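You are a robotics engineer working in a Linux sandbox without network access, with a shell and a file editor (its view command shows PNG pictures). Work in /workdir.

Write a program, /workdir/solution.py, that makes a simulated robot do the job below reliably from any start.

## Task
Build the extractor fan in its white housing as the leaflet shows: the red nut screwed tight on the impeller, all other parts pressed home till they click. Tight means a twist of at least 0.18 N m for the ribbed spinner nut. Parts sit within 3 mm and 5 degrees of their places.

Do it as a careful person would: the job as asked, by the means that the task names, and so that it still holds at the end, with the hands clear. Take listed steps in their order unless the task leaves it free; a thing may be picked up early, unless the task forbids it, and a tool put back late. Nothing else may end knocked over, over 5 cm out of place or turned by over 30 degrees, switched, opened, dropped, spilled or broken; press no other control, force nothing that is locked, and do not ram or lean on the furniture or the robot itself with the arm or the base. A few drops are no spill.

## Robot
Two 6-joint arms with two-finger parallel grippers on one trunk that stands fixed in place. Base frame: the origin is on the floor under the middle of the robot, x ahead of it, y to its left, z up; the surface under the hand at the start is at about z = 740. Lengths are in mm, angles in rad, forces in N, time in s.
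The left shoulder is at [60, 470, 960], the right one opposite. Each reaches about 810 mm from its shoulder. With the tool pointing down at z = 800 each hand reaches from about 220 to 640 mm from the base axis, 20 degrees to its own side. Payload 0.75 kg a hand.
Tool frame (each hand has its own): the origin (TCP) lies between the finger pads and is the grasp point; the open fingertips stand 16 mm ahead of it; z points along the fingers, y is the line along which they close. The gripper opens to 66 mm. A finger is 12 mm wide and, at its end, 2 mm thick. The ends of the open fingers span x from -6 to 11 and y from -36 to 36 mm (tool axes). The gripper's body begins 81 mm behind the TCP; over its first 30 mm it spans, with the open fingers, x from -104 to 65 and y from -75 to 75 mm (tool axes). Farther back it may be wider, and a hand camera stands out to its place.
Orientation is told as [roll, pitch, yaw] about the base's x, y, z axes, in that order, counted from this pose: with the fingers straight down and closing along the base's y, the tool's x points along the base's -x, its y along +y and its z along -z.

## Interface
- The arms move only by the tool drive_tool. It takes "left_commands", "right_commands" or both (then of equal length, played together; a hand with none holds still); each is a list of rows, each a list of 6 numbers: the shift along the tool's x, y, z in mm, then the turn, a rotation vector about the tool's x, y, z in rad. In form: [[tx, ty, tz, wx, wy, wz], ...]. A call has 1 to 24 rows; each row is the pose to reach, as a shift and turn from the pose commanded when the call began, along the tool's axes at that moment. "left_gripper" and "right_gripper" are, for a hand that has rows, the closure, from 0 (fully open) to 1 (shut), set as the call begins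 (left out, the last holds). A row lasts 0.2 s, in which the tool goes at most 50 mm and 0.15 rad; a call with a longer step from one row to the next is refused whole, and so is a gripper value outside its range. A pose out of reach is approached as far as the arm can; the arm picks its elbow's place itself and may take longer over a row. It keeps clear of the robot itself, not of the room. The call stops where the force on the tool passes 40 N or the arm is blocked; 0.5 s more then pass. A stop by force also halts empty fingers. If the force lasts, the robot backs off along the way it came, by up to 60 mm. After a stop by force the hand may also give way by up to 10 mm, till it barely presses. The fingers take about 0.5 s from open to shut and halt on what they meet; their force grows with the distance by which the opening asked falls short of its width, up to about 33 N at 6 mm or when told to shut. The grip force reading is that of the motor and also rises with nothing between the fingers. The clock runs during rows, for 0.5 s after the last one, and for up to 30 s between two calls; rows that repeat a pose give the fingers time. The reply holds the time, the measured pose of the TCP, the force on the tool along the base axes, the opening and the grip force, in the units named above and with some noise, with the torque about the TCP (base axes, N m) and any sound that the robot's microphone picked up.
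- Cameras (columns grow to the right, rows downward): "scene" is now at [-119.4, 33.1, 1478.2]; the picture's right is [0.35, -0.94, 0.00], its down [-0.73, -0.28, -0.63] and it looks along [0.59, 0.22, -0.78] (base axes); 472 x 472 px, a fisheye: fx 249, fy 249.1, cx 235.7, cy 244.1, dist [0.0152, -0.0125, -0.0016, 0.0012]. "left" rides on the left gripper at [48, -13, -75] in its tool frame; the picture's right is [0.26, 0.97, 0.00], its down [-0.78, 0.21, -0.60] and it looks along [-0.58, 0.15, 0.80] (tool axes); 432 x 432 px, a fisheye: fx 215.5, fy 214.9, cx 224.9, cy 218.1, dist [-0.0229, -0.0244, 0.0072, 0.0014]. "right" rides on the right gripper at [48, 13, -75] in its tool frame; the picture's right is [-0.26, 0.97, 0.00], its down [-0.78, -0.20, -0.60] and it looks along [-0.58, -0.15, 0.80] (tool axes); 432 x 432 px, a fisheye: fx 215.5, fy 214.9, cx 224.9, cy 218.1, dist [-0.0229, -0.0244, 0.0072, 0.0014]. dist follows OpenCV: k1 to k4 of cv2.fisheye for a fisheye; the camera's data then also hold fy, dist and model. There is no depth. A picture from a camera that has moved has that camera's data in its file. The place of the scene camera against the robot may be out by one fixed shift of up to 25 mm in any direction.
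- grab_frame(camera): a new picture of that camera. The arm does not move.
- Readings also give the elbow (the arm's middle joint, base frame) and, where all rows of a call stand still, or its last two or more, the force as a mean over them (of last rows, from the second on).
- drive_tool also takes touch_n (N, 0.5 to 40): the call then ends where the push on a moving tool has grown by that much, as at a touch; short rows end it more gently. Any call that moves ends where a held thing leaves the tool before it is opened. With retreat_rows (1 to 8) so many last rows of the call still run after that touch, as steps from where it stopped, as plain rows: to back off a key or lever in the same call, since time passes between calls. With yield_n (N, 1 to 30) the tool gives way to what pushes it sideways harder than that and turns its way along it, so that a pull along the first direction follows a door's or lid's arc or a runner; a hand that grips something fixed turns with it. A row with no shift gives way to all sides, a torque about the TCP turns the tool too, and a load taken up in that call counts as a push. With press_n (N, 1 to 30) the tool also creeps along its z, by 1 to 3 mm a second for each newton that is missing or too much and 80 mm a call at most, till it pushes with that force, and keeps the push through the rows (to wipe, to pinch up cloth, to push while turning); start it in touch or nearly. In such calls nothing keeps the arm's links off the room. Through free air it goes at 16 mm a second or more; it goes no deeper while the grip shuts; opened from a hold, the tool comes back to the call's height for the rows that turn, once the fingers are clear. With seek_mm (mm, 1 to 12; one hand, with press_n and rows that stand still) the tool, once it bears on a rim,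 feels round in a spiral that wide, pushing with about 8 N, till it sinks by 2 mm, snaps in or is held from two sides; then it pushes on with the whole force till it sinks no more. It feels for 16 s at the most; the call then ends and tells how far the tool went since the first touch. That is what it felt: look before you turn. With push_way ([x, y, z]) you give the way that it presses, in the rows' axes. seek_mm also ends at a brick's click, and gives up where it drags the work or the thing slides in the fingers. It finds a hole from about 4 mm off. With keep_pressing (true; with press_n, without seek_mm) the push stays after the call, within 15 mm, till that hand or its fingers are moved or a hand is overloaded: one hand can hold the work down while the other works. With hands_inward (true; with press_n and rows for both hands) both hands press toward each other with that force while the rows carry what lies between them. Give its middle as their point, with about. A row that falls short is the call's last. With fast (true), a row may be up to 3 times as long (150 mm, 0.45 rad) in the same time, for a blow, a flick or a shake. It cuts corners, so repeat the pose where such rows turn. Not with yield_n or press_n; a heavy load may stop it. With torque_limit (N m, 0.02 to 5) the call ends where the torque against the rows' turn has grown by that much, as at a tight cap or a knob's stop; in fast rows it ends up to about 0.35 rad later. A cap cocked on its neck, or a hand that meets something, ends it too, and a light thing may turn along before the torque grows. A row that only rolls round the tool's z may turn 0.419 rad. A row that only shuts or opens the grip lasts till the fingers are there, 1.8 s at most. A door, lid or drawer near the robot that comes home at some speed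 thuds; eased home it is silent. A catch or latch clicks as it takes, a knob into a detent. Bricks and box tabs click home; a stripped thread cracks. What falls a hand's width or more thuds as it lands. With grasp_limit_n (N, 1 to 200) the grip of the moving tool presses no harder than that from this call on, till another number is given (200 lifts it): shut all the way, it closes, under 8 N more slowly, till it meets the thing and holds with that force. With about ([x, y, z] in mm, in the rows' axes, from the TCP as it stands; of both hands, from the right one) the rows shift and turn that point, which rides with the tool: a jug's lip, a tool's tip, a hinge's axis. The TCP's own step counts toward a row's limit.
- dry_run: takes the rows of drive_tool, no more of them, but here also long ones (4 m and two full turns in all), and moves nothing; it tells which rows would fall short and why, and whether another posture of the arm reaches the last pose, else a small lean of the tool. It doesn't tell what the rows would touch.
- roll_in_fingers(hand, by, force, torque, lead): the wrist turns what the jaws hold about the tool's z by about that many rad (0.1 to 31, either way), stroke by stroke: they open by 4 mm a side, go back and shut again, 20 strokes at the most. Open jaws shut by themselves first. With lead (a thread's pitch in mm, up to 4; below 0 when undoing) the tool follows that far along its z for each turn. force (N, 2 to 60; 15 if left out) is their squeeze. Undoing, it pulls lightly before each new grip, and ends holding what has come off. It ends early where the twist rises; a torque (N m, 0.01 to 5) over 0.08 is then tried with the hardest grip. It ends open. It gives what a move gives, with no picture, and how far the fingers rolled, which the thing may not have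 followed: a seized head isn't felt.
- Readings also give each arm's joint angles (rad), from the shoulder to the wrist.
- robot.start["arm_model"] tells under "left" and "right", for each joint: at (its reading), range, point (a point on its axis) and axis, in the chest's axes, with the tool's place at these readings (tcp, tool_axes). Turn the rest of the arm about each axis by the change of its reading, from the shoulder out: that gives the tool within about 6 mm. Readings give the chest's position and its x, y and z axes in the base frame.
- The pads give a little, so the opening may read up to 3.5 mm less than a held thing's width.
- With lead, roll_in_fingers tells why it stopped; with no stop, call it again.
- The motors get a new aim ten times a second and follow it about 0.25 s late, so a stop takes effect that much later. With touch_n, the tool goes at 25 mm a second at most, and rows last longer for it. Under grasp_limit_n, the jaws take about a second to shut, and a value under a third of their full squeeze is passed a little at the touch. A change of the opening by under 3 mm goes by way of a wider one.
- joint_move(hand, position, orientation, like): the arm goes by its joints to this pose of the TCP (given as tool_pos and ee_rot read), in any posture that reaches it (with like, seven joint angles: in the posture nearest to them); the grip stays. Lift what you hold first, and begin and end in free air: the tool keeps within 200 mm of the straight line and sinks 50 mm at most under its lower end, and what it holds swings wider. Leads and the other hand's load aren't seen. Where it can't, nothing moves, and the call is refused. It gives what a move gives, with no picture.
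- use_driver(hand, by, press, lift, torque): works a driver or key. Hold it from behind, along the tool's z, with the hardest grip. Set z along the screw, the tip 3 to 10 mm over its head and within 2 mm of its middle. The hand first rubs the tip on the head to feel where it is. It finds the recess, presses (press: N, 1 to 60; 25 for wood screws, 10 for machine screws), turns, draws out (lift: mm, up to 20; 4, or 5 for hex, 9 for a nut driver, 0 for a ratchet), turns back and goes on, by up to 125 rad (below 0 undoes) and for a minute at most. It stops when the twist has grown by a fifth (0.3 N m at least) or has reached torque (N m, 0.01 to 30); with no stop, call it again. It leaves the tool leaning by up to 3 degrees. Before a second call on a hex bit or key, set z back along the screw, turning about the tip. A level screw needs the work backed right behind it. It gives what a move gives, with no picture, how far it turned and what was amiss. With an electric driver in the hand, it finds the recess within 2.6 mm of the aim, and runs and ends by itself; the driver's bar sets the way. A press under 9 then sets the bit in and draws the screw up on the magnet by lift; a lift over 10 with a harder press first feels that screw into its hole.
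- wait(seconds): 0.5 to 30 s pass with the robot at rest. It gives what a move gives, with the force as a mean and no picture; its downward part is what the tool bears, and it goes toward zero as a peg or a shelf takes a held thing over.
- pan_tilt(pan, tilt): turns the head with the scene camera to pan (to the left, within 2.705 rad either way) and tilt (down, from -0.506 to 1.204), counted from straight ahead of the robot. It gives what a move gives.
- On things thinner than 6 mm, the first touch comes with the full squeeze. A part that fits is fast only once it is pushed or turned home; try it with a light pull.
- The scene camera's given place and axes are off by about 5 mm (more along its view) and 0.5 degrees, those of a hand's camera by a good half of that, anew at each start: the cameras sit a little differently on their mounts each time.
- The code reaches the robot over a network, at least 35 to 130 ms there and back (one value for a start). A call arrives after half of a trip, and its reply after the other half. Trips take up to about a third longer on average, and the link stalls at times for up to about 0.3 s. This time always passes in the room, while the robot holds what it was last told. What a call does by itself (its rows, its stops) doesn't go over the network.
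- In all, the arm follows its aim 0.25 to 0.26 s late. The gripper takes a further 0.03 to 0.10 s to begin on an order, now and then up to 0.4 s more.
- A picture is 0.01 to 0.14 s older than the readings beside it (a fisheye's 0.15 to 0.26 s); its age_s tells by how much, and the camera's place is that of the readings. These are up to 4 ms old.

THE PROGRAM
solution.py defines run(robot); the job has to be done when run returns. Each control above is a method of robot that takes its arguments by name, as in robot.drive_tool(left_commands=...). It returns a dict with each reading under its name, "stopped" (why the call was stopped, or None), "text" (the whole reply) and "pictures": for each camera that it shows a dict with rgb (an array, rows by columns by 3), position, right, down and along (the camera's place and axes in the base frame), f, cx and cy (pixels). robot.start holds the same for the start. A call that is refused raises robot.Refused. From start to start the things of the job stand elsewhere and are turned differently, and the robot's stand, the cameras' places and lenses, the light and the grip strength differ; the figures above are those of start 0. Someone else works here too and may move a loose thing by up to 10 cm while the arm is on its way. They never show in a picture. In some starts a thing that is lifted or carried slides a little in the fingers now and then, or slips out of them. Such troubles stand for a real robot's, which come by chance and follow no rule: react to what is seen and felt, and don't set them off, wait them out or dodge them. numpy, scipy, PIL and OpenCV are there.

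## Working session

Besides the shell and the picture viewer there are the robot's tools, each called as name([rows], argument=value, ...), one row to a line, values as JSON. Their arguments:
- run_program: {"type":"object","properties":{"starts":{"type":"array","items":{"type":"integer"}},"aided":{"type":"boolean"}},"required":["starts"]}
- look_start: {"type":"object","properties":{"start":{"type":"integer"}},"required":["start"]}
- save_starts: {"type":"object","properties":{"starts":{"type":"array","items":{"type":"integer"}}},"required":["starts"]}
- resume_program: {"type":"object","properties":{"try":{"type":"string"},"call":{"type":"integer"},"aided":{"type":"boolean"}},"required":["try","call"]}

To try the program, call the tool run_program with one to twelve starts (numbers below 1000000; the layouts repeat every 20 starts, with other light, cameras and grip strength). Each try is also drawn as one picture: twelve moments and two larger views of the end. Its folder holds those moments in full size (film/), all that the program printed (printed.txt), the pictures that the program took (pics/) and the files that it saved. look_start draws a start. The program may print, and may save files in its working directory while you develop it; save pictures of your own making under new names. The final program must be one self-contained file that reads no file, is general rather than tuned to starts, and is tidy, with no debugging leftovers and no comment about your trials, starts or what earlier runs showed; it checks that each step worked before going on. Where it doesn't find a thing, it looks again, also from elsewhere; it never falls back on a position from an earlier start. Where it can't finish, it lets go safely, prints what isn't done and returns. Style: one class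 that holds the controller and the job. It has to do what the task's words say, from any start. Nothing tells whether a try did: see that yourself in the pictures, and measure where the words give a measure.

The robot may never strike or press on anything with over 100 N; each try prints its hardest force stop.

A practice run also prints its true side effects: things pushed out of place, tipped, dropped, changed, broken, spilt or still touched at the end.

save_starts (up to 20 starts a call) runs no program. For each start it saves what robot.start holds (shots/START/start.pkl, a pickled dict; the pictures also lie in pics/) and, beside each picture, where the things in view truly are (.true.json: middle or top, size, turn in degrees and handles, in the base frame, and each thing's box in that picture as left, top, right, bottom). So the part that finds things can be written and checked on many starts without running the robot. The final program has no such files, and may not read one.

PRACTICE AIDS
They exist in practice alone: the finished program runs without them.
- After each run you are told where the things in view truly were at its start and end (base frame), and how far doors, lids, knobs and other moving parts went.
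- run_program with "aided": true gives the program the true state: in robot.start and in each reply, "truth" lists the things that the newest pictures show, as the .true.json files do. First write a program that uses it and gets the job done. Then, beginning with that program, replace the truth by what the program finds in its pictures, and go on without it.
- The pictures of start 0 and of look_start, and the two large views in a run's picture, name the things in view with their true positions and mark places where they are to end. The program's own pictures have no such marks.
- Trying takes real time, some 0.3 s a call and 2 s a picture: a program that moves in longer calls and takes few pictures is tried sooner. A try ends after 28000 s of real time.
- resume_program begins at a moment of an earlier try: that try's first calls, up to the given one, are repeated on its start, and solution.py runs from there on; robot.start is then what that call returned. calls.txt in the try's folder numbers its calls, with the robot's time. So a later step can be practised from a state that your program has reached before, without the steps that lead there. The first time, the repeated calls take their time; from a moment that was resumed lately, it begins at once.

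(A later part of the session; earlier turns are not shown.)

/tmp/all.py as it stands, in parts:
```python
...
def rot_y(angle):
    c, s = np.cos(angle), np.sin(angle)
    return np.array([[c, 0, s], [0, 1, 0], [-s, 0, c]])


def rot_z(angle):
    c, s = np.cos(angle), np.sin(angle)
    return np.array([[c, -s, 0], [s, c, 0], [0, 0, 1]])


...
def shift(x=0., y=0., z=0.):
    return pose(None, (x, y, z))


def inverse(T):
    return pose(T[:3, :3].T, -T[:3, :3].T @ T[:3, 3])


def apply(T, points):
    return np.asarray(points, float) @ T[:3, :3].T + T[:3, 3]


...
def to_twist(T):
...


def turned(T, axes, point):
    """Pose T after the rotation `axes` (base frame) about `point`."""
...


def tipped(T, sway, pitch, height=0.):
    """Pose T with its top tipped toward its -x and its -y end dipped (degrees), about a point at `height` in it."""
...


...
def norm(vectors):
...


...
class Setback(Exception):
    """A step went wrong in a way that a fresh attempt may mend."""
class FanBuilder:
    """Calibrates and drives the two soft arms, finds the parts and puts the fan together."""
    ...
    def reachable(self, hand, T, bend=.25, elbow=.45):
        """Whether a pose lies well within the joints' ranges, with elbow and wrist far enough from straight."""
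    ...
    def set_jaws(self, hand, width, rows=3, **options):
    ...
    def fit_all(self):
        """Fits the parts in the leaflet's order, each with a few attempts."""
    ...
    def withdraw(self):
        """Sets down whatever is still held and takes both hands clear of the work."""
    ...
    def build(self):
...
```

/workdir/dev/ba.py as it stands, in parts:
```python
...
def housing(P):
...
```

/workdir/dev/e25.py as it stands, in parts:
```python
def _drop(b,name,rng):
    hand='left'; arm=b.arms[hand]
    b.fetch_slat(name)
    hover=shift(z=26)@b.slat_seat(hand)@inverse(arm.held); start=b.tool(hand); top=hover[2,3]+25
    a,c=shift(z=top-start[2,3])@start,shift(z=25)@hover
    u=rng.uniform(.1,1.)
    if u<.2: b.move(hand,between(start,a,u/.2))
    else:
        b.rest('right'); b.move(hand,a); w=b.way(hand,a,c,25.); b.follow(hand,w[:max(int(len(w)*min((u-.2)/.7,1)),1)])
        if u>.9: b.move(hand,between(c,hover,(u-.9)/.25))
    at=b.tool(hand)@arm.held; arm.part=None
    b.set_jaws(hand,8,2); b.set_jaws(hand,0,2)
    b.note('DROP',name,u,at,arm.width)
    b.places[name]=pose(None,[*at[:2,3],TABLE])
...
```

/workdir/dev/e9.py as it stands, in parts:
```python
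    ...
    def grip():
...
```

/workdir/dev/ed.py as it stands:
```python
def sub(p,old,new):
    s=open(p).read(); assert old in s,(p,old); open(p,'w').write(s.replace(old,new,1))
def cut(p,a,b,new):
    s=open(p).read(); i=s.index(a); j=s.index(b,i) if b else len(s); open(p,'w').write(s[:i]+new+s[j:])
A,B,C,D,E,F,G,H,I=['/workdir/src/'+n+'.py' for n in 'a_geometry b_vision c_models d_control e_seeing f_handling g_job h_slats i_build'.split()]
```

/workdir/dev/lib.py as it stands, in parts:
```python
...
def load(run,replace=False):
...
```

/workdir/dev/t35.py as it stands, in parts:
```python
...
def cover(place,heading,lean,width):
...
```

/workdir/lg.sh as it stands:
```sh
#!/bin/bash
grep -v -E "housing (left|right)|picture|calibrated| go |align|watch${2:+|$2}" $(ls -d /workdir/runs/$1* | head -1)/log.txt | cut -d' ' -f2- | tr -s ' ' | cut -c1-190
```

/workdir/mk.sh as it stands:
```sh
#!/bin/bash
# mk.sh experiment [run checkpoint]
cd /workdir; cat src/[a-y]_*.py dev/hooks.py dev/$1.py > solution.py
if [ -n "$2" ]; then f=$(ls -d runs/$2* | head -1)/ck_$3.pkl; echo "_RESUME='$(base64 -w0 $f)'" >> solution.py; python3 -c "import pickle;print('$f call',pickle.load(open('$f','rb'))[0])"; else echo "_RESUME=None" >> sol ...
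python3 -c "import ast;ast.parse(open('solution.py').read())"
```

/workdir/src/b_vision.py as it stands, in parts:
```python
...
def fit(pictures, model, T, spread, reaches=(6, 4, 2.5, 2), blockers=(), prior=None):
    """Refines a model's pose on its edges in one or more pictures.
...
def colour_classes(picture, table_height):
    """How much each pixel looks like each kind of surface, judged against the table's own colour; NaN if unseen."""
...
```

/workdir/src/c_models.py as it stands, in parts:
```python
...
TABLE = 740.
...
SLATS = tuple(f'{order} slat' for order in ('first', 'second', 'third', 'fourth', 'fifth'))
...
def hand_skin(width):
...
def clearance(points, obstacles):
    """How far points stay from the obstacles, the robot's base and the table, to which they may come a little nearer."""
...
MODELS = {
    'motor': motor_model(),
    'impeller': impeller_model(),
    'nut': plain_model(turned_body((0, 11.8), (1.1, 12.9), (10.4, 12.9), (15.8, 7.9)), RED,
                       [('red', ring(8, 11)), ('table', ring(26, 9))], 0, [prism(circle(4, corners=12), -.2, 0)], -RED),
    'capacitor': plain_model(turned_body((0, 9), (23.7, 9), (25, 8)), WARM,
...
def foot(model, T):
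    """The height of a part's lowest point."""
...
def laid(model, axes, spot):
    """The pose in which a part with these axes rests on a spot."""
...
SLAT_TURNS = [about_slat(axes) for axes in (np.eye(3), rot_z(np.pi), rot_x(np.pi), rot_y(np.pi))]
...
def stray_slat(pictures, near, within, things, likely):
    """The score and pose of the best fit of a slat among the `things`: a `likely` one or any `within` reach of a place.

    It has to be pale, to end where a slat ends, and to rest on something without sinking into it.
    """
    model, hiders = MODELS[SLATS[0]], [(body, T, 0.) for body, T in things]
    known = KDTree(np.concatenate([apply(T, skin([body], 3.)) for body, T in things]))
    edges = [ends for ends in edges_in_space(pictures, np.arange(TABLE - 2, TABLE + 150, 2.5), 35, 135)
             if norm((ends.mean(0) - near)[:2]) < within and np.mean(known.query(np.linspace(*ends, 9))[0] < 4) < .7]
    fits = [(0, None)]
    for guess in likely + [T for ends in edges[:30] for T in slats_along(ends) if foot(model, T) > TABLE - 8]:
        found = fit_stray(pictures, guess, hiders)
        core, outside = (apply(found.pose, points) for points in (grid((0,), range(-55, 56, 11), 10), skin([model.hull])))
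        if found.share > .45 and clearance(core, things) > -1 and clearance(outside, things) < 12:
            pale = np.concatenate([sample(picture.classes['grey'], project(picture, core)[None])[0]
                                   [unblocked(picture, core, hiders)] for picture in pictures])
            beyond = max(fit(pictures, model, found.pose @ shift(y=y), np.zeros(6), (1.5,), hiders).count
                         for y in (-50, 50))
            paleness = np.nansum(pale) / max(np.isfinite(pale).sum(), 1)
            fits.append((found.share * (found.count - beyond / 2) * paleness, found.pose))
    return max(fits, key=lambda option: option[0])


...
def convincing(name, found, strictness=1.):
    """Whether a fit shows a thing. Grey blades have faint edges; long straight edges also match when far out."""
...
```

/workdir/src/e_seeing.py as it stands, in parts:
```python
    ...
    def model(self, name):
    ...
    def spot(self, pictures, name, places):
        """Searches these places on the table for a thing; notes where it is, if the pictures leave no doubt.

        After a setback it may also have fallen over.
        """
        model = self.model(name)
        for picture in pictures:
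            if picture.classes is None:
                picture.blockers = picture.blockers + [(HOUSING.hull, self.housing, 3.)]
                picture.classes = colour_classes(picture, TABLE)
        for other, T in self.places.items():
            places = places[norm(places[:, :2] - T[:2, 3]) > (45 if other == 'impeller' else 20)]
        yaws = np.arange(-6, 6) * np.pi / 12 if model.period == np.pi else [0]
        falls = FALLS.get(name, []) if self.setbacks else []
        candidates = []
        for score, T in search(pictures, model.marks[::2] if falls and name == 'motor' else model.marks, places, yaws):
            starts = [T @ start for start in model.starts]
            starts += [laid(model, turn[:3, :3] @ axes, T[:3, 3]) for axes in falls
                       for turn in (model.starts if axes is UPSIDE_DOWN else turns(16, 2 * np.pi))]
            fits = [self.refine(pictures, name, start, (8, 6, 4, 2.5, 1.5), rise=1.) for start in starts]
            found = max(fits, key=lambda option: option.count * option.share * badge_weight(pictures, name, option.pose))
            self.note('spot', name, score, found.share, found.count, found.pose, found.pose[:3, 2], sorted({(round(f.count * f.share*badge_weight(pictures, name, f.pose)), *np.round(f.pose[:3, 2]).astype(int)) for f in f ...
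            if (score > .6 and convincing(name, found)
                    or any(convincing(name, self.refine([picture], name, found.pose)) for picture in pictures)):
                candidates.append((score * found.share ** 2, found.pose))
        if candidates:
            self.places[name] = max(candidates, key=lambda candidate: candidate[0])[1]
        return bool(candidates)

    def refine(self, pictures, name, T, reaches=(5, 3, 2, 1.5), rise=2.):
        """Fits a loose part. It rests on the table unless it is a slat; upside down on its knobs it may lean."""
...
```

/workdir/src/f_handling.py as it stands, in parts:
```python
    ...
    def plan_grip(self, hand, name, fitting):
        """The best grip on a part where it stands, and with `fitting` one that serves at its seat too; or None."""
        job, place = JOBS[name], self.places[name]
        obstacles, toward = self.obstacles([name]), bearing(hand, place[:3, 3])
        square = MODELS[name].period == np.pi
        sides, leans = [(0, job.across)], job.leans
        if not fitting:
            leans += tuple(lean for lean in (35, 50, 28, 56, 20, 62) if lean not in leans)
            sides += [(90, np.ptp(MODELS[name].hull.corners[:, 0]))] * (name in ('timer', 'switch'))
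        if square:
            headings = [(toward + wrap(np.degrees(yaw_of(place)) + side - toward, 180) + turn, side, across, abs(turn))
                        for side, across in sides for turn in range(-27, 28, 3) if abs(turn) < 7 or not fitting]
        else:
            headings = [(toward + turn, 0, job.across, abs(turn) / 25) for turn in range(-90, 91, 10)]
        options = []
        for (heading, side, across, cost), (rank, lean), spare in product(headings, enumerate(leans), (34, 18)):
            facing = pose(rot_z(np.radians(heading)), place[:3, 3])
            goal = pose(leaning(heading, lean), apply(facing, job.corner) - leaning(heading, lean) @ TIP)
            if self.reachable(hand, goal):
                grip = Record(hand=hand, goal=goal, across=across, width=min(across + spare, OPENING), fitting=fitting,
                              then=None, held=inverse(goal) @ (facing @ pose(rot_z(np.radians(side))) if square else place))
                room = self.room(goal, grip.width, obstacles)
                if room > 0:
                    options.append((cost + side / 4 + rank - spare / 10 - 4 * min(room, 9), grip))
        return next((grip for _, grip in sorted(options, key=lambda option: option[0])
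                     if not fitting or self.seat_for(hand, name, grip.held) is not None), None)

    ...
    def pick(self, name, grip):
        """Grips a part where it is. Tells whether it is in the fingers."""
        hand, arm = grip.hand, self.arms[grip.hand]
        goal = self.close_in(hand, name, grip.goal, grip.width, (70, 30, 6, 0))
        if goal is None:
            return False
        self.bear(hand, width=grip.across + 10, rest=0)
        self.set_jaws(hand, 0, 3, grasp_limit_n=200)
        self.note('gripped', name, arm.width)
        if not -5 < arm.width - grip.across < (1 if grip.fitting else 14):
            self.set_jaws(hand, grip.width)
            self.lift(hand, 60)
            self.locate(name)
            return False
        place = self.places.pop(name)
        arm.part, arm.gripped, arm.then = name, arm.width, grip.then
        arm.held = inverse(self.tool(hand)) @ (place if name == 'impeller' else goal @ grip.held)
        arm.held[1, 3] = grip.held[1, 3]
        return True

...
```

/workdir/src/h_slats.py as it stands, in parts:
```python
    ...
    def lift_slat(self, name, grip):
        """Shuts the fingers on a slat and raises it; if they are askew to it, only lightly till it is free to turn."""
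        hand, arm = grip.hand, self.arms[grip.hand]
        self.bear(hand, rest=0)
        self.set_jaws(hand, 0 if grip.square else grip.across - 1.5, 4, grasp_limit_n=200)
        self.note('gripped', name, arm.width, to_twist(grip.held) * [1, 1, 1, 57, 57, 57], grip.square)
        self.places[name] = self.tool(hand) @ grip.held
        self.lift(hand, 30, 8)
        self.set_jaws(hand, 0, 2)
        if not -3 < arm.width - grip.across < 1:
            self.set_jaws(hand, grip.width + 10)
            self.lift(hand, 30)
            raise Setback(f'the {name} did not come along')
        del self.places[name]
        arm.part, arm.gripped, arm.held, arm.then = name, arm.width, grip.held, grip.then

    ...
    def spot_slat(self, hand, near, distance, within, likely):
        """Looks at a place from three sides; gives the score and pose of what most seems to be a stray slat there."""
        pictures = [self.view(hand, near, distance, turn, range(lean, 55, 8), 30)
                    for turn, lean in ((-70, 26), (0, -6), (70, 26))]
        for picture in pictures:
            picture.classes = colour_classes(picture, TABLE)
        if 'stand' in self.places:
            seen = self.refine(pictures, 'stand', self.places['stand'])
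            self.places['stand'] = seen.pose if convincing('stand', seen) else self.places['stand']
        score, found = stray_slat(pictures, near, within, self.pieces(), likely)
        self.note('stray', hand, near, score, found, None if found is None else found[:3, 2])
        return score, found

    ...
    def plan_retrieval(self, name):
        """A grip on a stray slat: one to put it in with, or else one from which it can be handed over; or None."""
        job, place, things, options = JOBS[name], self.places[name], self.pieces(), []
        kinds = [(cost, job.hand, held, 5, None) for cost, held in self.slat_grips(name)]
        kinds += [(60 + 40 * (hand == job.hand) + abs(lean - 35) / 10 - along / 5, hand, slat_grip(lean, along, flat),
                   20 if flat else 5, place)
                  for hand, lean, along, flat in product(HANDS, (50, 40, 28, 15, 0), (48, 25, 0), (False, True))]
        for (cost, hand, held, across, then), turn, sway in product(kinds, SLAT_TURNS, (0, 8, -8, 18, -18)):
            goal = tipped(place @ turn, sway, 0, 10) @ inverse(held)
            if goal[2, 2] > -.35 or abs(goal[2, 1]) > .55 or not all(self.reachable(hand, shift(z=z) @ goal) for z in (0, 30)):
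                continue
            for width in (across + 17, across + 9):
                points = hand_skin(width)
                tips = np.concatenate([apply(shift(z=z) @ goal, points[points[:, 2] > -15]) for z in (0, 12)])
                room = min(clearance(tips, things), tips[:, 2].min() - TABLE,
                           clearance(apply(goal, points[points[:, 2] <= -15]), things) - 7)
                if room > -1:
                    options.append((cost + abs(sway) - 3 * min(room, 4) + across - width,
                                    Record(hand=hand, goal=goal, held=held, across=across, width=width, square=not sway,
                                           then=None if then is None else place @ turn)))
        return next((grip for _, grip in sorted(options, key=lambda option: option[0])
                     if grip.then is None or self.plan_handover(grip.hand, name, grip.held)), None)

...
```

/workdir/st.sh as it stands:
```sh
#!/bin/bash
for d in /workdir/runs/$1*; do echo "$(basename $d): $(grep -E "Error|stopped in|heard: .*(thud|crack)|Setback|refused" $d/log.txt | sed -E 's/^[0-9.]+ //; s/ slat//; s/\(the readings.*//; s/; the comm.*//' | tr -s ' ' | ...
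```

```bash
cd /workdir; ./lg.sh 076 "lower|sweep|measure|heard|checkpoint (.*in|drop)|dipped" | sed -n '/DROP third/,$p' | cut -c1-150 | head -62
```

```text
c696 DROP third slat 0.74 T[603.1 120.4 881. 2.1 0.2 3.2] 0.00
 truth slat 603 7 834 y-103 t37; slat 664 222 742 y69 t90; slat stand 497 385 748 y-78 t0
c706 stray left [603.14 120.43 780. ] 83.52 T[671.6 227.8 742.5 -15.8 -87.2 -16.2] [-0.94 0.35 0.03]
c716 stray left [662.23 231.26 742.85] 155.97 T[671.5 226.4 743. -15.6 -86.2 -16.4] [-0.94 0.35 0.05]
c716 retrieval None
c720 near stand 0.60 207 0.01 T[493.4 393. 741.2 -0. 0. 12.6]
c723 near stand 0.51 236 0.20 T[493.5 392.8 741.2 -0. 0. 12.5]
c726 near stand 0.56 234 0.17 T[493.6 392.8 741.3 -0. 0. 12.5]
c727 settled left 1 [-0.59 0.71 0.66 0.17 -0.4 -0.01]
c729 gripped third slat 0.00 [ -4.17 -0. 63.46 -88.88 -88.88 53.41] True
c733 Setback the third slat did not come along
c742 stray left [549.26 404.71 780. ] 1.80 T[580.3 7.2 845. 5.2 -0.1 0.5] [-0. -0.09 1. ]
c752 stray left [493.57 392.81 780. ] 3.53 T[579.3 6.6 844.9 5.4 0.1 -0.9] [ 0. -0.09 1. ]
c761 stray right [581.35 6.31 780. ] 44.42 T[ 489.3 -20. 807.5 9.7 0.5 -179.1] [-0.11 -0.01 0.99]
c771 stray right [488.19 -20.06 817.41] 0 None None
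c781 stray left [640. 170. 780.] 20.56 T[758.7 239.5 738.7 -0.4 -1.3 9.5] [-0.02 0. 1. ]
c792 stray left [420. 130. 780.] 26.08 T[582.5 9.9 855.3 2.6 -0.3 3.2] [-0. -0.05 1. ]
c801 stray right [ 520. -150. 780.] 0 None None
c801 Setback the third slat was not found
c811 stray left [581.35 6.31 780. ] 37.11 T[608.8 10.1 846.3 3.2 -0.4 4.1] [-0. -0.06 1. ]
c821 stray left [608.71 9.51 856.33] 108.78 T[592.5 14. 847.6 0.6 -1.8 1.3] [-0.03 -0.01 1. ]
c821 retrieval ('left', 5, 22, True, True, 'T[590.3 71.7 874.3 89. 89.4 -50.9]')
c825 near third slat 0.40 53 1.58 T[594.9 15.8 845.7 2.9 -2.1 3.7]
c828 near third slat 0.42 52 4.32 T[595. 15.8 846.5 3.4 -2.1 3.8]
c831 near third slat 0.33 32 0.96 T[595.5 11.7 845.5 4.4 -2. 3.5]
c841 stray left [594.95 15.76 780. ] 76.92 T[594.4 8.4 843.9 -0.1 -1.1 0.9] [-0.02 0. 1. ]
c851 stray left [594.23 8.41 853.91] 74.23 T[591. 3.8 848.8 -1.9 -1.7 -0.6] [-0.03 0.03 1. ]
c851 retrieval ('left', 5, 22, True, True, 'T[590.6 42.5 874.2 91.7 89.2 -51. ]')
c855 near third slat 0.24 34 1.44 T[592. 3.8 850.2 -1.2 -1. 0.1]
c865 stray left [590.99 3.79 780. ] 33.91 T[608.4 9.5 846.7 7.4 0.5 8. ] [ 0.02 -0.13 0.99]
c875 stray left [494.03 390.48 780. ] 3.63 T[580.3 6.2 837.7 -1.3 -0.1 1.1] [-0. 0.02 1. ]
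c885 stray right [581.35 6.31 780. ] 23.96 T[606. -88.6 814.1 0.2 -0.5 -89.3] [-0.01 0. 1. ]
c895 stray left [640. 170. 780.] 40.78 T[813.8 123. 778.2 28.6 18.5 53.3] [ 0.47 -0.27 0.84]
c905 stray left [818.51 120.32 786.63] 45.64 T[837.2 96.8 773.8 -88.1 -35.9 -53.5] [ 0.22 0.98 -0.01]
c915 stray left [420. 130. 780.] 0 None None
c925 stray right [ 520. -150. 780.] 20.91 T[601.4 16.7 858.1 -1.6 90.9 -10.5] [ 1. -0.1 -0.01]
c925 Setback the third slat was not found
c935 stray left [581.35 6.31 780. ] 71.84 T[592.7 7.8 845.4 -1.8 -2. -1. ] [-0.03 0.03 1. ]
c945 stray left [592.35 8.13 855.36] 77.91 T[592.3 8.1 846.4 -1.1 -2. -0.1] [-0.04 0.02 1. ]
c945 retrieval ('left', 5, 22, True, True, 'T[591.5 66.6 871.4 89.1 87.1 -52.5]')
c949 near third slat 0.41 47 0.20 T[595.3 5.3 848.8 9.2 -2.1 4.3]
c950 retrieval ('left', 5, 22, True, True, 'T[590. 58.1 883.7 92. 96.9 -43.1]')
c953 near third slat 0.47 65 1.30 T[595.6 7.9 849.8 6.3 -0.8 3.4]
c956 near third slat 0.48 61 3.75 T[595.7 7. 848.8 6.1 -0.3 3.2]
c959 near third slat 0.27 28 3.20 T[596.4 5.9 845.3 7.8 0.1 3.4]
c969 stray left [595.66 6.96 780. ] 40.92 T[ 485.8 5.7 837. 8.3 -0.7 -179. ] [-0.09 0.01 1. ]
c979 stray left [484.83 5.76 846.94] 0 None None
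c989 stray left [493. 390.78 780. ] 2.54 T[581. 5.5 839.7 0.9 0. 0.1] [ 0. -0.02 1. ]
c999 stray right [581.35 6.31 780. ] 0 None None
c1009 stray left [640. 170. 780.] 22.36 T[596.3 8.9 864.5 8.8 -89.4 -4.1] [-1. -0.05 0. ]
c1019 stray left [420. 130. 780.] 36.84 T[583.4 9.1 853.8 1.2 -0.3 0.9] [-0.01 -0.02 1. ]
c1029 stray left [583.36 8.89 863.77] 66.89 T[584.1 8.3 856.1 0.8 -0.8 1.5] [-0.01 -0.01 1. ]
c1029 retrieval ('left', 5, 22, True, True, 'T[582.2 65.8 883. 88.7 90.3 -51.6]')
c1033 near third slat 0.29 45 2.24 T[583.4 8.4 858.2 -1.9 1.1 1.3]
c1044 stray left [584.09 8.25 780. ] 43.81 T[ 487.1 23.3 815.1 10.8 -0.6 -178.8] [-0.12 0.01 0.99]
c1054 stray left [485.93 23.35 824.98] 8.22 T[487. 32.5 792.9 0.1 5.9 179.1] [0. 0.07 1. ]
c1064 stray left [492.94 395.2 780. ] 1.10 T[580.6 6.3 837.5 -1. -0.1 0.9] [-0. 0.02 1. ]
c1073 stray right [581.35 6.31 780. ] 56.47 T[596.4 3.7 841.8 -2.3 -0.9 -1.3] [-0.01 0.04 1. ]
c1083 stray right [596.21 4.14 851.79] 57.85 T[614.5 5.6 861.6 3.1 -90.6 0.2] [-1. -0.04 -0.01]
 c1084 !! BUMP right [ 0.4 -1. -3.9]
c1093 stray left [640. 170. 780.] 0 None None
c1104 stray left [420. 130. 780.] 26.23 T[584.1 10. 853.4 2. -0.2 2.8] [-0. -0.03 1. ]
```

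```bash
cd /workdir/dev; cat > x.py <<'EOF'
from ed import *
sub(C,'''        if found.share > .45 and clearance(core, things) > -1 and clearance(outside, things) < 12:
''','''        resting = clearance(core, things) > -1 and clearance(outside, things) < 12
        if found.share > .45 and resting and known.query(core)[0].max() > 9:
''')
sub(C,"It has to be pale, to end where a slat ends, and to rest on something without sinking into it.","It has to be pale, to end where a slat ends, to rest on something without sinking into it, and to be no known thing.")
sub(H,'''        for picture in pictures:
            picture.classes = colour_classes(picture, TABLE)
        if 'stand' in self.places:
            seen = self.refine(pictures, 'stand', self.places['stand'])
            self.places['stand'] = seen.pose if convincing('stand', seen) else self.places['stand']
''','''        mark = min({'stand', 'cover'} & set(self.places), key=lambda name: norm(self.places[name][:3, 3] - near))
        for picture in pictures:
            seen = fit([picture], self.model(mark), self.places[mark], np.array([3, 3, 3, .01, .01, .03]), (9, 6, 4, 2.5, 1.5))
            self.note('mark', mark, seen.share, seen.count, to_twist(inverse(self.places[mark]) @ seen.pose) * [1, 1, 1, 57, 57, 57])
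            if convincing(mark, seen, .8) and seen.count > 60:
                picture.pose = self.places[mark] @ inverse(seen.pose) @ picture.pose
            picture.classes = colour_classes(picture, TABLE)
''')
sub(H,'''        """Looks at a place from three sides; gives the score and pose of what most seems to be a stray slat there."""
''','''        """Looks at a place from three sides; gives the score and pose of what most seems to be a stray slat there.

        The pictures are lined up with each other on the stand or the cover.
        """
''')
cut(H,'''        for (cost, hand, held, across, then), turn, sway in product(''','''        return next((grip for _, grip in sorted(options''','''        slants = [(sway, 0) for sway in (0, 8, -8, 18, -18)]
        slants += [(0, askew) for askew in (15, -15, 30, -30, 42, -42) if foot(MODELS[name], place) < TABLE + 5]
        for (cost, hand, held, across, then), turn, (sway, askew) in product(kinds, SLAT_TURNS, slants):
            goal = tipped(place @ turn, sway, 0, 10) @ inverse(held)
            goal = turned(goal, rot_z(np.radians(askew)), apply(goal, [3, 0, 12]))
            if goal[2, 2] > -.35 or abs(goal[2, 1]) > .55 or not all(self.reachable(hand, shift(z=z) @ goal) for z in (0, 30)):
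                continue
            for spare in (17, 9):
                width = across + spare + abs(askew) * 3 // 4
                points = hand_skin(width)
                tips = np.concatenate([apply(shift(z=z) @ goal, points[points[:, 2] > -15]) for z in (0, 12)])
                room = min(clearance(tips, things), tips[:, 2].min() - TABLE,
                           clearance(apply(goal, points[points[:, 2] <= -15]), things) - 7)
                if room > -1:
                    options.append((cost + abs(sway) + abs(askew) / 2 - 3 * min(room, 4) - spare,
                                    Record(hand=hand, goal=goal, held=held, across=across, width=width, square=not sway,
                                           then=None if then is None else place @ turn)))
''')
sub(H,"self.set_jaws(hand, grip.width + 10)","self.set_jaws(hand, grip.width)")
EOF
python3 x.py; cd ..; cat > dev/t88.py <<'EOF'
exec(open('/workdir/dev/lib.py').read())
import time
FanBuilder.note=lambda *a:None
P,d=load('075_start114'); b=d['b']
rng=np.random.default_rng(0); name=SLATS[2]
for s in SLATS[2:]: b.places.pop(s,None)
b.stock=(3,4)
for k in range(24):
    flat=k%3>0
    c=np.array([rng.uniform(420,720),rng.uniform(165,270),TABLE]); yaw=rng.uniform(-1.57,1.57)
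    axes=rot_z(yaw)@rot_y(flat*np.pi/2); b.places[name]=laid(MODELS[name],axes,c); t=time.time()
    g=b.plan_retrieval(name)
    print(int(flat),c[:2].round(),round(np.degrees(yaw)),g and (g.hand[0],g.across,g.width,g.square,g.then is None),'%.1fs'%(time.time()-t),end=' | ' if k%2==0 else '\n')
EOF
python3 dev/t88.py
```

```text
0 [611. 193.] -83 ('l', 5, 22, True, True) 2.9s | 1 [425. 250.] 74 ('l', 20, 37, True, False) 1.9s
1 [602. 242.] 8 ('l', 20, 37, True, False) 1.6s | 0 [701. 251.] -89 ('l', 5, 22, True, True) 2.4s
1 [677. 169.] 41 ('l', 20, 37, True, False) 0.8s | 1 [473. 256.] 7 ('l', 20, 37, True, False) 2.4s
0 [510. 209.] -85 ('l', 5, 22, True, True) 3.5s | 1 [457. 235.] 26 ('l', 20, 37, True, False) 1.8s
1 [605. 205.] 89 ('l', 20, 37, True, False) 1.4s | 0 [714. 237.] 27 ('l', 5, 33, True, True) 1.6s
1 [627. 206.] -66 ('l', 20, 37, True, False) 1.1s | 1 [636. 220.] -34 ('l', 20, 59, True, False) 0.8s
0 [566. 258.] 78 ('l', 5, 33, True, True) 2.7s | 1 [527. 225.] -32 ('l', 20, 37, True, False) 2.2s
1 [598. 200.] -19 ('l', 20, 48, True, False) 1.1s | 0 [687. 189.] 22 ('l', 5, 22, True, True) 1.7s
1 [445. 252.] 52 ('l', 20, 37, True, False) 1.9s | 1 [492. 257.] -79 ('l', 20, 37, True, False) 2.0s
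0 [521. 181.] -9 ('l', 5, 22, True, True) 4.4s | 1 [659. 189.] -81 ('l', 20, 37, True, False) 1.0s
1 [541. 186.] -74 ('l', 20, 37, True, False) 1.9s | 0 [594. 196.] 31 ('l', 5, 22, True, True) 3.0s
1 [480. 264.] -24 ('l', 20, 37, True, False) 2.6s | 1 [452. 231.] 77 ('l', 20, 37, True, False) 1.8s
```

```bash
cd /workdir; sed -n '1,/^def _try/p' dev/e25.py | grep -v '^def _try' | sed 's/u=rng.uniform(.1,1.)/u=rng.uniform(0.02,.62)/' > dev/e26.py; cat >> dev/e26.py <<'EOF'
_fit=FanBuilder.fit_part
def _fit2(b,name):
    rng=np.random.default_rng(int(abs(b.housing[0,3])*1000)%9973)
    if name==SLATS[rng.integers(0,5)] and not getattr(b,'dropped',0):
        b.dropped=1; _drop(b,name,rng); b.note('checkpoint','drop'); raise Setback('induced')
    _fit(b,name)
FanBuilder.fit_part=_fit2
def experiment(b):
    if not _RESUME: return b.build()
    try: b.fit_all()
    except Setback as e: print('Stopped',e)
    b.withdraw()
EOF
./mk.sh e26; cp -r src bak/src_077
```

```text
(no output)
```

run_program(starts=[118,119,120,121,122,123], aided=true)

```text
start 118: the program ran to its end; ended at 1746 s after 1307 calls; force stops 2, the hardest at 40 N; side effects: none; picture: runs/077_start118/film.png
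truly, at the start (base frame, mm): fan impeller middle [595.0, 174.0, 753.0], turned -84.0 degrees; fan motor middle [404.0, 64.0, 776.0], turned -59.0 degrees; ribbed spinner nut middle [533.0, -398.0, 748.0], turned -124.0 degrees; capacitor middle [594.0, -372.0, 752.0], turned -76.0 degrees; timer module middle [681.0, -268.0, 752.0], turned -94.0 degrees; switch module middle [767.0, -304.0, 752.0], turned -67.0 degrees; fan cover middle [456.0, -220.0, 761.0], turned -77.0 degrees; grille slat middle [417.0, 378.0, 760.0], turned -109.0 degrees; grille slat middle [444.0, 369.0, 760.0], turned -109.0 degrees; grille slat middle [470.0, 360.0, 760.0], turned -109.0 degrees; grille slat middle [497.0, 351.0, 760.0], turned -109.0 degrees; grille slat middle [523.0, 341.0, 760.0], turned -109.0 degrees; slat stand middle [470.0, 360.0, 748.0], turned -109.0 degrees
truly, at the end (base frame, mm): 
Trying again: induced.
The fan is built.

start 119: the program ran to its end; ended at 1561 s after 1129 calls; force stops 0; side effects: none; picture: runs/077_start119/film.png
truly, at the start (base frame, mm): fan impeller middle [595.0, 170.0, 753.0], turned -96.0 degrees; fan motor middle [481.0, 210.0, 776.0], turned -63.0 degrees; ribbed spinner nut middle [467.0, -380.0, 748.0], turned -117.0 degrees; capacitor middle [586.0, -398.0, 752.0], turned -53.0 degrees; timer module middle [640.0, -327.0, 752.0], turned -93.0 degrees; switch module middle [759.0, -362.0, 752.0], turned -100.0 degrees; fan cover middle [451.0, -218.0, 761.0], turned -54.0 degrees; grille slat middle [512.0, 376.0, 760.0], turned -114.0 degrees; grille slat middle [538.0, 364.0, 760.0], turned -114.0 degrees; grille slat middle [564.0, 353.0, 760.0], turned -114.0 degrees; grille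 slat middle [589.0, 342.0, 760.0], turned -114.0 degrees; grille slat middle [615.0, 330.0, 760.0], turned -114.0 degrees; slat stand middle [564.0, 353.0, 748.0], turned -114.0 degrees
truly, at the end (base frame, mm): fan impeller middle [581.0, 0.0, 801.0], turned -178.0 degrees; ribbed spinner nut middle [580.0, 0.0, 822.0], turned 92.0 degrees; timer module middle [580.0, -72.0, 819.0], turned -89.0 degrees; fan cover middle [580.0, 0.0, 827.0], turned -90.0 degrees; grille slat middle [618.0, 0.0, 846.0], turned -90.0 degrees; grille slat middle [599.0, 0.0, 846.0], turned 90.0 degrees; grille slat middle [580.0, 0.0, 846.0], turned 90.0 degrees; grille slat middle [561.0, 0.0, 846.0], turned 90.0 degrees; grille slat middle [542.0, 0.0, 846.0], turned 90.0 degrees; slat stand middle [562.0, 354.0, 748.0], turned -114.0 degrees
Trying again: induced.
The fan is built.

start 120: the program ran to its end; ended at 1785 s after 1273 calls; force stops 1, the hardest at 40 N; side effects: none; picture: runs/077_start120/film.png
truly, at the start (base frame, mm): fan impeller middle [629.0, 205.0, 753.0], turned -88.0 degrees; fan motor middle [433.0, 157.0, 776.0], turned -91.0 degrees; capacitor middle [575.0, -363.0, 752.0], turned -86.0 degrees; timer module middle [680.0, -317.0, 752.0], turned -70.0 degrees; switch module middle [716.0, -268.0, 752.0], turned -90.0 degrees; fan cover middle [512.0, -214.0, 761.0], turned -115.0 degrees; grille slat middle [502.0, 326.0, 760.0], turned -85.0 degrees; grille slat middle [530.0, 329.0, 760.0], turned -85.0 degrees; grille slat middle [558.0, 331.0, 760.0], turned -85.0 degrees; grille slat middle [586.0, 333.0, 760.0], turned -85.0 degrees; grille slat middle [614.0, 336.0, 760.0], turned -85.0 degrees;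 slat stand middle [558.0, 331.0, 748.0], turned -85.0 degrees
truly, at the end (base frame, mm): fan impeller middle [580.0, -1.0, 801.0], turned 98.0 degrees; ribbed spinner nut middle [580.0, 0.0, 822.0], turned -103.0 degrees; timer module middle [580.0, -72.0, 818.0], turned -90.0 degrees; fan cover middle [580.0, 0.0, 827.0], turned -90.0 degrees; grille slat middle [618.0, 0.0, 846.0], turned -90.0 degrees; grille slat middle [599.0, 0.0, 846.0], turned -90.0 degrees; grille slat middle [580.0, 0.0, 846.0], turned -90.0 degrees; grille slat middle [561.0, 0.0, 846.0], turned -90.0 degrees; grille slat middle [542.0, 0.0, 846.0], turned -90.0 degrees; slat stand middle [353.0, 404.0, 748.0], turned -124.0 degrees
Trying again: induced.
Trying again: the fifth slat is not in its slots.
The fan is built.

start 121: the program ran to its end; ended at 441 s after 332 calls; force stops 0; side effects: none; picture: runs/077_start121/film.png
truly, at the start (base frame, mm): fan impeller middle [639.0, 191.0, 753.0], turned -70.0 degrees; fan motor middle [539.0, 215.0, 776.0], turned -96.0 degrees; ribbed spinner nut middle [489.0, -428.0, 748.0], turned -105.0 degrees; timer module middle [642.0, -398.0, 752.0], turned -55.0 degrees; switch module middle [712.0, -400.0, 752.0], turned -75.0 degrees; fan cover middle [529.0, -256.0, 761.0], turned -95.0 degrees; grille slat middle [536.0, 336.0, 760.0], turned -63.0 degrees; grille slat middle [561.0, 349.0, 760.0], turned -63.0 degrees; grille slat middle [586.0, 361.0, 760.0], turned -63.0 degrees; grille slat middle [610.0, 374.0, 760.0], turned -63.0 degrees; grille slat middle [635.0, 387.0, 760.0], turned -63.0 degrees
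truly, at the end (base frame, mm): fan impeller middle [580.0, 1.0, 801.0], turned -68.0 degrees; ribbed spinner nut middle [543.0, 2.0, 803.0], turned -43.0 degrees; capacitor middle [593.0, -413.0, 752.0], turned -66.0 degrees; timer module middle [642.0, -398.0, 752.0], turned -55.0 degrees; switch module middle [712.0, -400.0, 752.0], turned -75.0 degrees; fan cover middle [529.0, -256.0, 761.0], turned -95.0 degrees; grille slat middle [536.0, 336.0, 760.0], turned -63.0 degrees; grille slat middle [561.0, 349.0, 760.0], turned -63.0 degrees; grille slat middle [586.0, 361.0, 760.0], turned -63.0 degrees; grille slat middle [610.0, 374.0, 760.0], turned -63.0 degrees; grille slat middle [635.0, 387.0, 760.0], turned -63.0 degrees; slat stand middle [586.0, 361.0, 748.0], turned -63.0 degrees
Trying again: the nut is not on the shaft.
Trying again: the nut was not found.
Trying again: the nut was not found.
Trying again: the nut was not found.
Stopped: the nut was not found. Not done: nut, capacitor, timer, switch, cover, first slat, second slat, third slat, fourth slat, fifth slat

start 122: the program ran to its end; ended at 1747 s after 1299 calls; force stops 0; side effects: none; picture: runs/077_start122/film.png
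truly, at the start (base frame, mm): fan impeller middle [651.0, 189.0, 753.0], turned -113.0 degrees; fan motor middle [534.0, 205.0, 776.0], turned -59.0 degrees; ribbed spinner nut middle [539.0, -394.0, 748.0], turned -82.0 degrees; capacitor middle [585.0, -437.0, 752.0], turned -125.0 degrees; timer module middle [638.0, -372.0, 752.0], turned -58.0 degrees; switch module middle [671.0, -430.0, 752.0], turned -81.0 degrees; fan cover middle [588.0, -229.0, 761.0], turned -86.0 degrees; grille slat middle [555.0, 383.0, 760.0], turned -121.0 degrees; grille slat middle [579.0, 369.0, 760.0], turned -121.0 degrees; grille slat middle [603.0, 355.0, 760.0], turned -121.0 degrees; grille slat middle [627.0, 340.0, 760.0], turned -121.0 degrees; grille slat middle [651.0, 326.0, 760.0], turned -121.0 degrees
truly, at the end (base frame, mm): fan impeller middle [580.0, -1.0, 801.0], turned 66.0 degrees; ribbed spinner nut middle [580.0, 0.0, 822.0], turned 165.0 degrees; timer module middle [580.0, -72.0, 819.0], turned -89.0 degrees; fan cover middle [580.0, 0.0, 827.0], turned -90.0 degrees; grille slat middle [618.0, 0.0, 846.0], turned 90.0 degrees; grille slat middle [599.0, 0.0, 846.0], turned 90.0 degrees; grille slat middle [580.0, 0.0, 846.0], turned 90.0 degrees; grille slat middle [561.0, 0.0, 846.0], turned 90.0 degrees; grille slat middle [542.0, 0.0, 846.0], turned 90.0 degrees; slat stand middle [599.0, 357.0, 748.0], turned -122.0 degrees
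Trying again: the impeller slipped out of the fingers.
Trying again: induced.
The fan is built.

start 123: the program ran to its end; ended at 1835 s after 1285 calls; force stops 1, the hardest at 40 N; side effects: none; picture: runs/077_start123/film.png
truly, at the start (base frame, mm): fan impeller middle [550.0, 193.0, 753.0], turned -76.0 degrees; fan motor middle [397.0, 137.0, 776.0], turned -95.0 degrees; ribbed spinner nut middle [404.0, -409.0, 748.0], turned -70.0 degrees; capacitor middle [672.0, -396.0, 752.0], turned -99.0 degrees; timer module middle [498.0, -428.0, 752.0], turned -73.0 degrees; switch module middle [713.0, -339.0, 752.0], turned -69.0 degrees; fan cover middle [511.0, -204.0, 761.0], turned -104.0 degrees; grille slat middle [494.0, 354.0, 760.0], turned -103.0 degrees; grille slat middle [522.0, 348.0, 760.0], turned -103.0 degrees; grille slat middle [549.0, 342.0, 760.0], turned -103.0 degrees; grille slat middle [576.0, 335.0, 760.0], turned -103.0 degrees; grille slat middle [604.0, 329.0, 760.0], turned -103.0 degrees
truly, at the end (base frame, mm): fan impeller middle [581.0, 0.0, 801.0], turned 167.0 degrees; fan motor middle [580.0, 0.0, 786.0], turned 145.0 degrees; ribbed spinner nut middle [580.0, 0.0, 822.0], turned -116.0 degrees; timer module middle [580.0, -72.0, 818.0], turned -90.0 degrees; fan cover middle [580.0, 0.0, 827.0], turned -90.0 degrees; grille slat middle [618.0, 0.0, 846.0], turned -90.0 degrees; grille slat middle [599.0, 0.0, 846.0], turned -90.0 degrees; grille slat middle [580.0, 0.0, 846.0], turned -90.0 degrees; grille slat middle [561.0, 0.0, 846.0], turned -90.0 degrees; grille slat middle [542.0, 0.0, 846.0], turned -90.0 degrees; slat stand middle [548.0, 341.0, 748.0], turned -103.0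 degrees
Trying again: the motor slipped out of the fingers.
Trying again: induced.
The fan is built.
```

```bash
cd /workdir; ./st.sh 077
```

```text
077_start118:  c468 !! stopped in row 6 (right hand): the force on the tool passed its limit at 40 N ; c503 !! heard: pop | stopped in row 6 (right hand): the force on the tool passed its limit at 40 N ; c977 !! heard: thud;c979 Setback induced; | c122 c176 c540 c620 c672 c723 c762 c831 c958 c1118 c1224 c1305  | D: 22 -20 -56 -59 -62 -63 -68 -69 
077_start119:  c923 !! heard: thud;c925 Setback induced; | c122 c165 c450 c527 c577 c627 c667 c737 c839 c905 c1048 c1127  | D: -118 -118 -122 -122 -123 -123 
077_start120:  c440 !! stopped in row 6 (right hand): the force on the tool passed its limit at 40 N ; c474 !! stopped in row 13 (right hand): the held thing left the tool; c1063 !! heard: thud;c1065 Setback induced;c1176 Setback the fifth is not in its slots; | c123 c164 c510 c588 c642 c694 c735 c806 c896 c957 c1046 c1271  | D: 110 66 29 23 23 23 22 22 
077_start121: c226 Setback the nut is not on the shaft;c258 Setback the nut was not found;c282 Setback the nut was not found;c306 Setback the nut was not found;c330 Setback the nut was not found; | c121 c166  | D: 
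077_start122: c138 Setback the impeller slipped out of the fingers; c1106 !! heard: thud;c1108 Setback induced; | c121 c191 c621 c701 c758 c813 c855 c922 c1022 c1089 c1224 c1297  | D: 2 1 -37 -39 -39 -39 -56 -56 -60 -63 -65 
077_start123: c99 Setback the motor slipped out of the fingers; c380 !! heard: snap | stopped in row 2 (right hand): the held thing left the tool; c566 !! stopped in row 7 (right hand): the force on the tool passed its limit at 40 N ; c1067 !! heard: thud;c1069 Setback induced; | c230 c279 c624 c704 c757 c807 c845 c913 c977 c1047 c1206 c1283  | D: 156 123 104 102 101 100 98 
```

```bash
cd /workdir; ./lg.sh 077_start121 "sweep|near" | sed -n '/RESULT impeller/,/c232/p' | cut -c1-170; echo; ./lg.sh 077_start120 "lower|sweep|measure|heard: (snap|pop)|checkpoint (.*in|drop)|dipped|settled" | sed -n '/RESULT fourth/,$p' | cut -c1-150 | head -70;  grep -o "slat stand [0-9 ]* y-[0-9]*" runs/077_start120/log.txt | tr '\n' ';'
```

```text
c166 RESULT impeller 1
c167 checkpoint impeller
 truth impeller 580 1 801 y-67 t0
 truth capacitor 593 -413 752 y-66 t0
c178 settled right 2 [-0.89 0.19 -0.29 -0.12 0.18 0.01]
c180 gripped nut 24.50
 c186 !! BUMP right [-0.6 -1.5 -4.4]
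c188 settled right 1 [-0.06 0.07 0.3 -0.24 -0.3 0.03]
 truth nut 581 1 845 y-88 t0
c193 measure nut 0.67 35 [ 0.7 0.83 0.67 -0.07 1.03 -0. ] T[ 0.9 0.7 32.5 0.1 1.3 16.4] [23, 19, 22, 20, 8, 22]
 truth nut 582 1 846 y-88 t0
c199 measure nut 0.65 35 [ 0.8 -0.17 0.14 0.28 -0.3 0. ] T[ 1.9 0.5 33.1 0.3 1. 16.2] [22, 22, 21, 22, 20, 21]
c204 settled right 3 [-0.34 0.38 -0.06 -0.08 -0.01 0.01]
c205 lower 0.00 [-0.12 -0.5 11.02] 24.50
c206 lower 0 [ 0.49 0.23 10.21] 24.80
c207 lower 0 [0.15 0.26 9.44] 24.80
c208 lower 0 [0.26 0.19 9.25] 24.50
c209 lower 0.00 [0.22 0.03 8.62] 24.50
c210 lower 0.00 [ 0.22 -0.01 8.32] 24.50
c214 stroke False True 23.80 [ 1.18 -0.55 -0.65] 1 
c216 checkpoint nutin
 truth impeller 580 1 801 y-68 t0; nut 543 2 803 y-43 t155
c220 measure nut 0.02 1 [-0. 0. -0.02 -0. -0. 0. ] T[-0. 0. 16.5 -0. -0. 16.5] [0, 0]
c225 measure nut 0.00 0 [ 0. 0. 0. -0. 0. -0.] T[ 0. -0. 16.5 -0. 0. 16.5] [0, 0]
c226 Setback the nut is not on the shaft
c258 Setback the nut was not found
c282 Setback the nut was not found
c306 Setback the nut was not found
c330 Setback the nut was not found

c1046 RESULT fourth slat 9
c1047 checkpoint fourth
c1050 near stand 0.67 178 0.07 T[551.4 331.6 743.5 0. 0. 4. ]
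c1053 near stand 0.75 344 0.08 T[551.4 332.3 743.7 0. 0. 4.1]
c1056 near stand 0.59 313 0.08 T[551.5 332.4 743.6 0. 0. 4. ]
c1059 gripped fifth slat 3.80 [ 17.88 -0. 21.66 -95.69 -95.69 46.67] True
 c1063 !! heard: thud
c1064 DROP fifth slat 0.19 T[606.7 337. 880.2 0.3 -0.3 3.6] 0.00
c1065 Setback induced
 truth slat 637 339 742 y-87 t90; slat stand 556 331 748 y-86 t0
c1074 mark stand 0.71 183 [-1.67 -0.99 0.39 -0. 0.01 0.24]
c1074 mark stand 0.79 181 [-2.82 -3.19 1.29 0.02 -0.03 0.35]
c1074 mark stand 0.66 172 [-0.17 -3.57 -0.81 -0.45 -0.07 0.09]
c1074 stray left [606.68 337. 780. ] 101.67 T[642.1 341.1 746.5 2.7 -90.4 1.9] [-1. -0.05 -0.01]
c1084 mark stand 0.71 251 [-1.45 -1.03 0.43 -0.11 0.01 0.24]
c1084 mark stand 0.68 134 [-2.7 -2.82 1. 0.01 -0. 0.27]
c1084 mark stand 0.67 188 [-0.51 -3.38 -0.66 0.11 -0.36 0.27]
c1084 stray left [632.07 340.57 746.47] 139.64 T[642.1 341.3 746.8 1.7 -91. 2.1] [-1. -0.04 -0.02]
c1084 retrieval ('left', 20, 59, True, False, 'T[630.2 383.4 763. 145.7 88.1 -18.8]')
c1088 near fifth slat 0.60 110 0.41 T[642.2 336.9 740.6 1.1 -91.3 4.7]
c1091 near fifth slat 0.55 120 2.34 T[642.3 337.7 742.6 1.4 -91.1 4.3]
c1094 near fifth slat 0.50 118 2.00 T[642.7 338.3 744. 2.1 -90.6 3.3]
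c1105 gripped fifth slat 18.90 [-36.62 -10. 26.96 -75.34 -57.81 -57.81] True
 truth slat 418 -10 912 y-90 t25; slat stand 353 404 748 y-124 t0
c1116 offered 0.89 126 [ -0.07 -10.77 -3.34 -3.85 -0.4 -0.23]
c1119 offered 0.85 226 [-0.24 0.26 2.39 2.36 -0.18 0.29]
c1123 taken 3.80
 truth slat 417 5 922 y-90 t2
c1131 offered 0.78 107 [ 4.39 -10.22 -3.19 7.91 -8.81 0.2 ]
 truth slat 418 6 923 y-90 t2
c1134 offered 0.56 166 [-1.14 7.54 -5.64 -6.7 3.49 -0.34]
c1138 taken 4.10
 truth slat 542 5 885 y-91 t0
 truth slat 542 8 853 y-91 t5
c1169 ends [8.29 4.51] [-0.73 0.99 5.9 ] 54.00
 truth cover 581 0 827 y-90 t0; slat 539 15 839 y-94 t22; slat 562 0 846 y-90 t0; slat 581 0 846 y-90 t0; slat 600 0 846 y-90 t0; slat 619 0 846 y-90 
c1176 ends None
c1176 Setback the fifth slat is not in its slots
 c1180 !! BUMP left [0.2 1. 9.6]
c1186 mark cover 0.70 155 [ 1.12 1.83 0.17 0.24 0.06 -0.01]
c1186 mark cover 0.49 136 [-1.9 -0.05 0.97 0.32 0.08 0.27]
c1186 mark cover 0.42 87 [-0.87 -1.53 0.53 -0.33 -0.22 0.15]
c1186 stray left [536.34 -1.33 780. ] 52.67 T[532.7 18.6 833.2 22.6 0.3 -4.1] [-0.01 -0.38 0.92]
c1196 mark cover 0.70 161 [ 1.29 1.1 0.38 0.57 -0.03 -0.16]
c1196 mark cover 0.69 212 [-1.92 0.03 0.99 0.51 0.62 0.14]
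c1196 mark cover 0.52 107 [-1.84 -3.27 2.86 0.26 0.85 0.54]
c1196 stray left [532.57 14.71 842.45] 117.24 T[532.7 18.5 831.1 22. 0.5 -3.9] [-0.01 -0.37 0.93]
c1196 retrieval ('left', 5, 22, True, True, 'T[536.3 59.1 877.1 114.5 107.8 -31.9]')
c1199 near fifth slat 0.82 102 1.26 T[533.1 19.2 833.6 23.1 0.8 -4.2]
c1202 near fifth slat 0.87 119 0.52 T[533.1 18.7 832.6 22.7 1.1 -4.3]
c1205 near fifth slat 0.78 110 0.41 T[533.2 19.9 833.8 22.9 0.9 -4.2]
c1209 gripped fifth slat 3.80 [-12.29 -0. 60.27 -95.69 -95.69 46.67] True
 truth slat 541 -2 868 y-90 t1
 truth slat 542 0 846 y-90 t0
c1238 ends [0.79 1.98] [ 0.17 -0.42 1. ] 65.05
c1245 ends [0.15 0.95]
c1271 RESULT fifth slat 10
c1272 checkpoint fifth
slat stand 557 331 748 y-85;slat stand 557 331 748 y-86;slat stand 556 331 748 y-86;slat stand 353 404 748 y-124;
```

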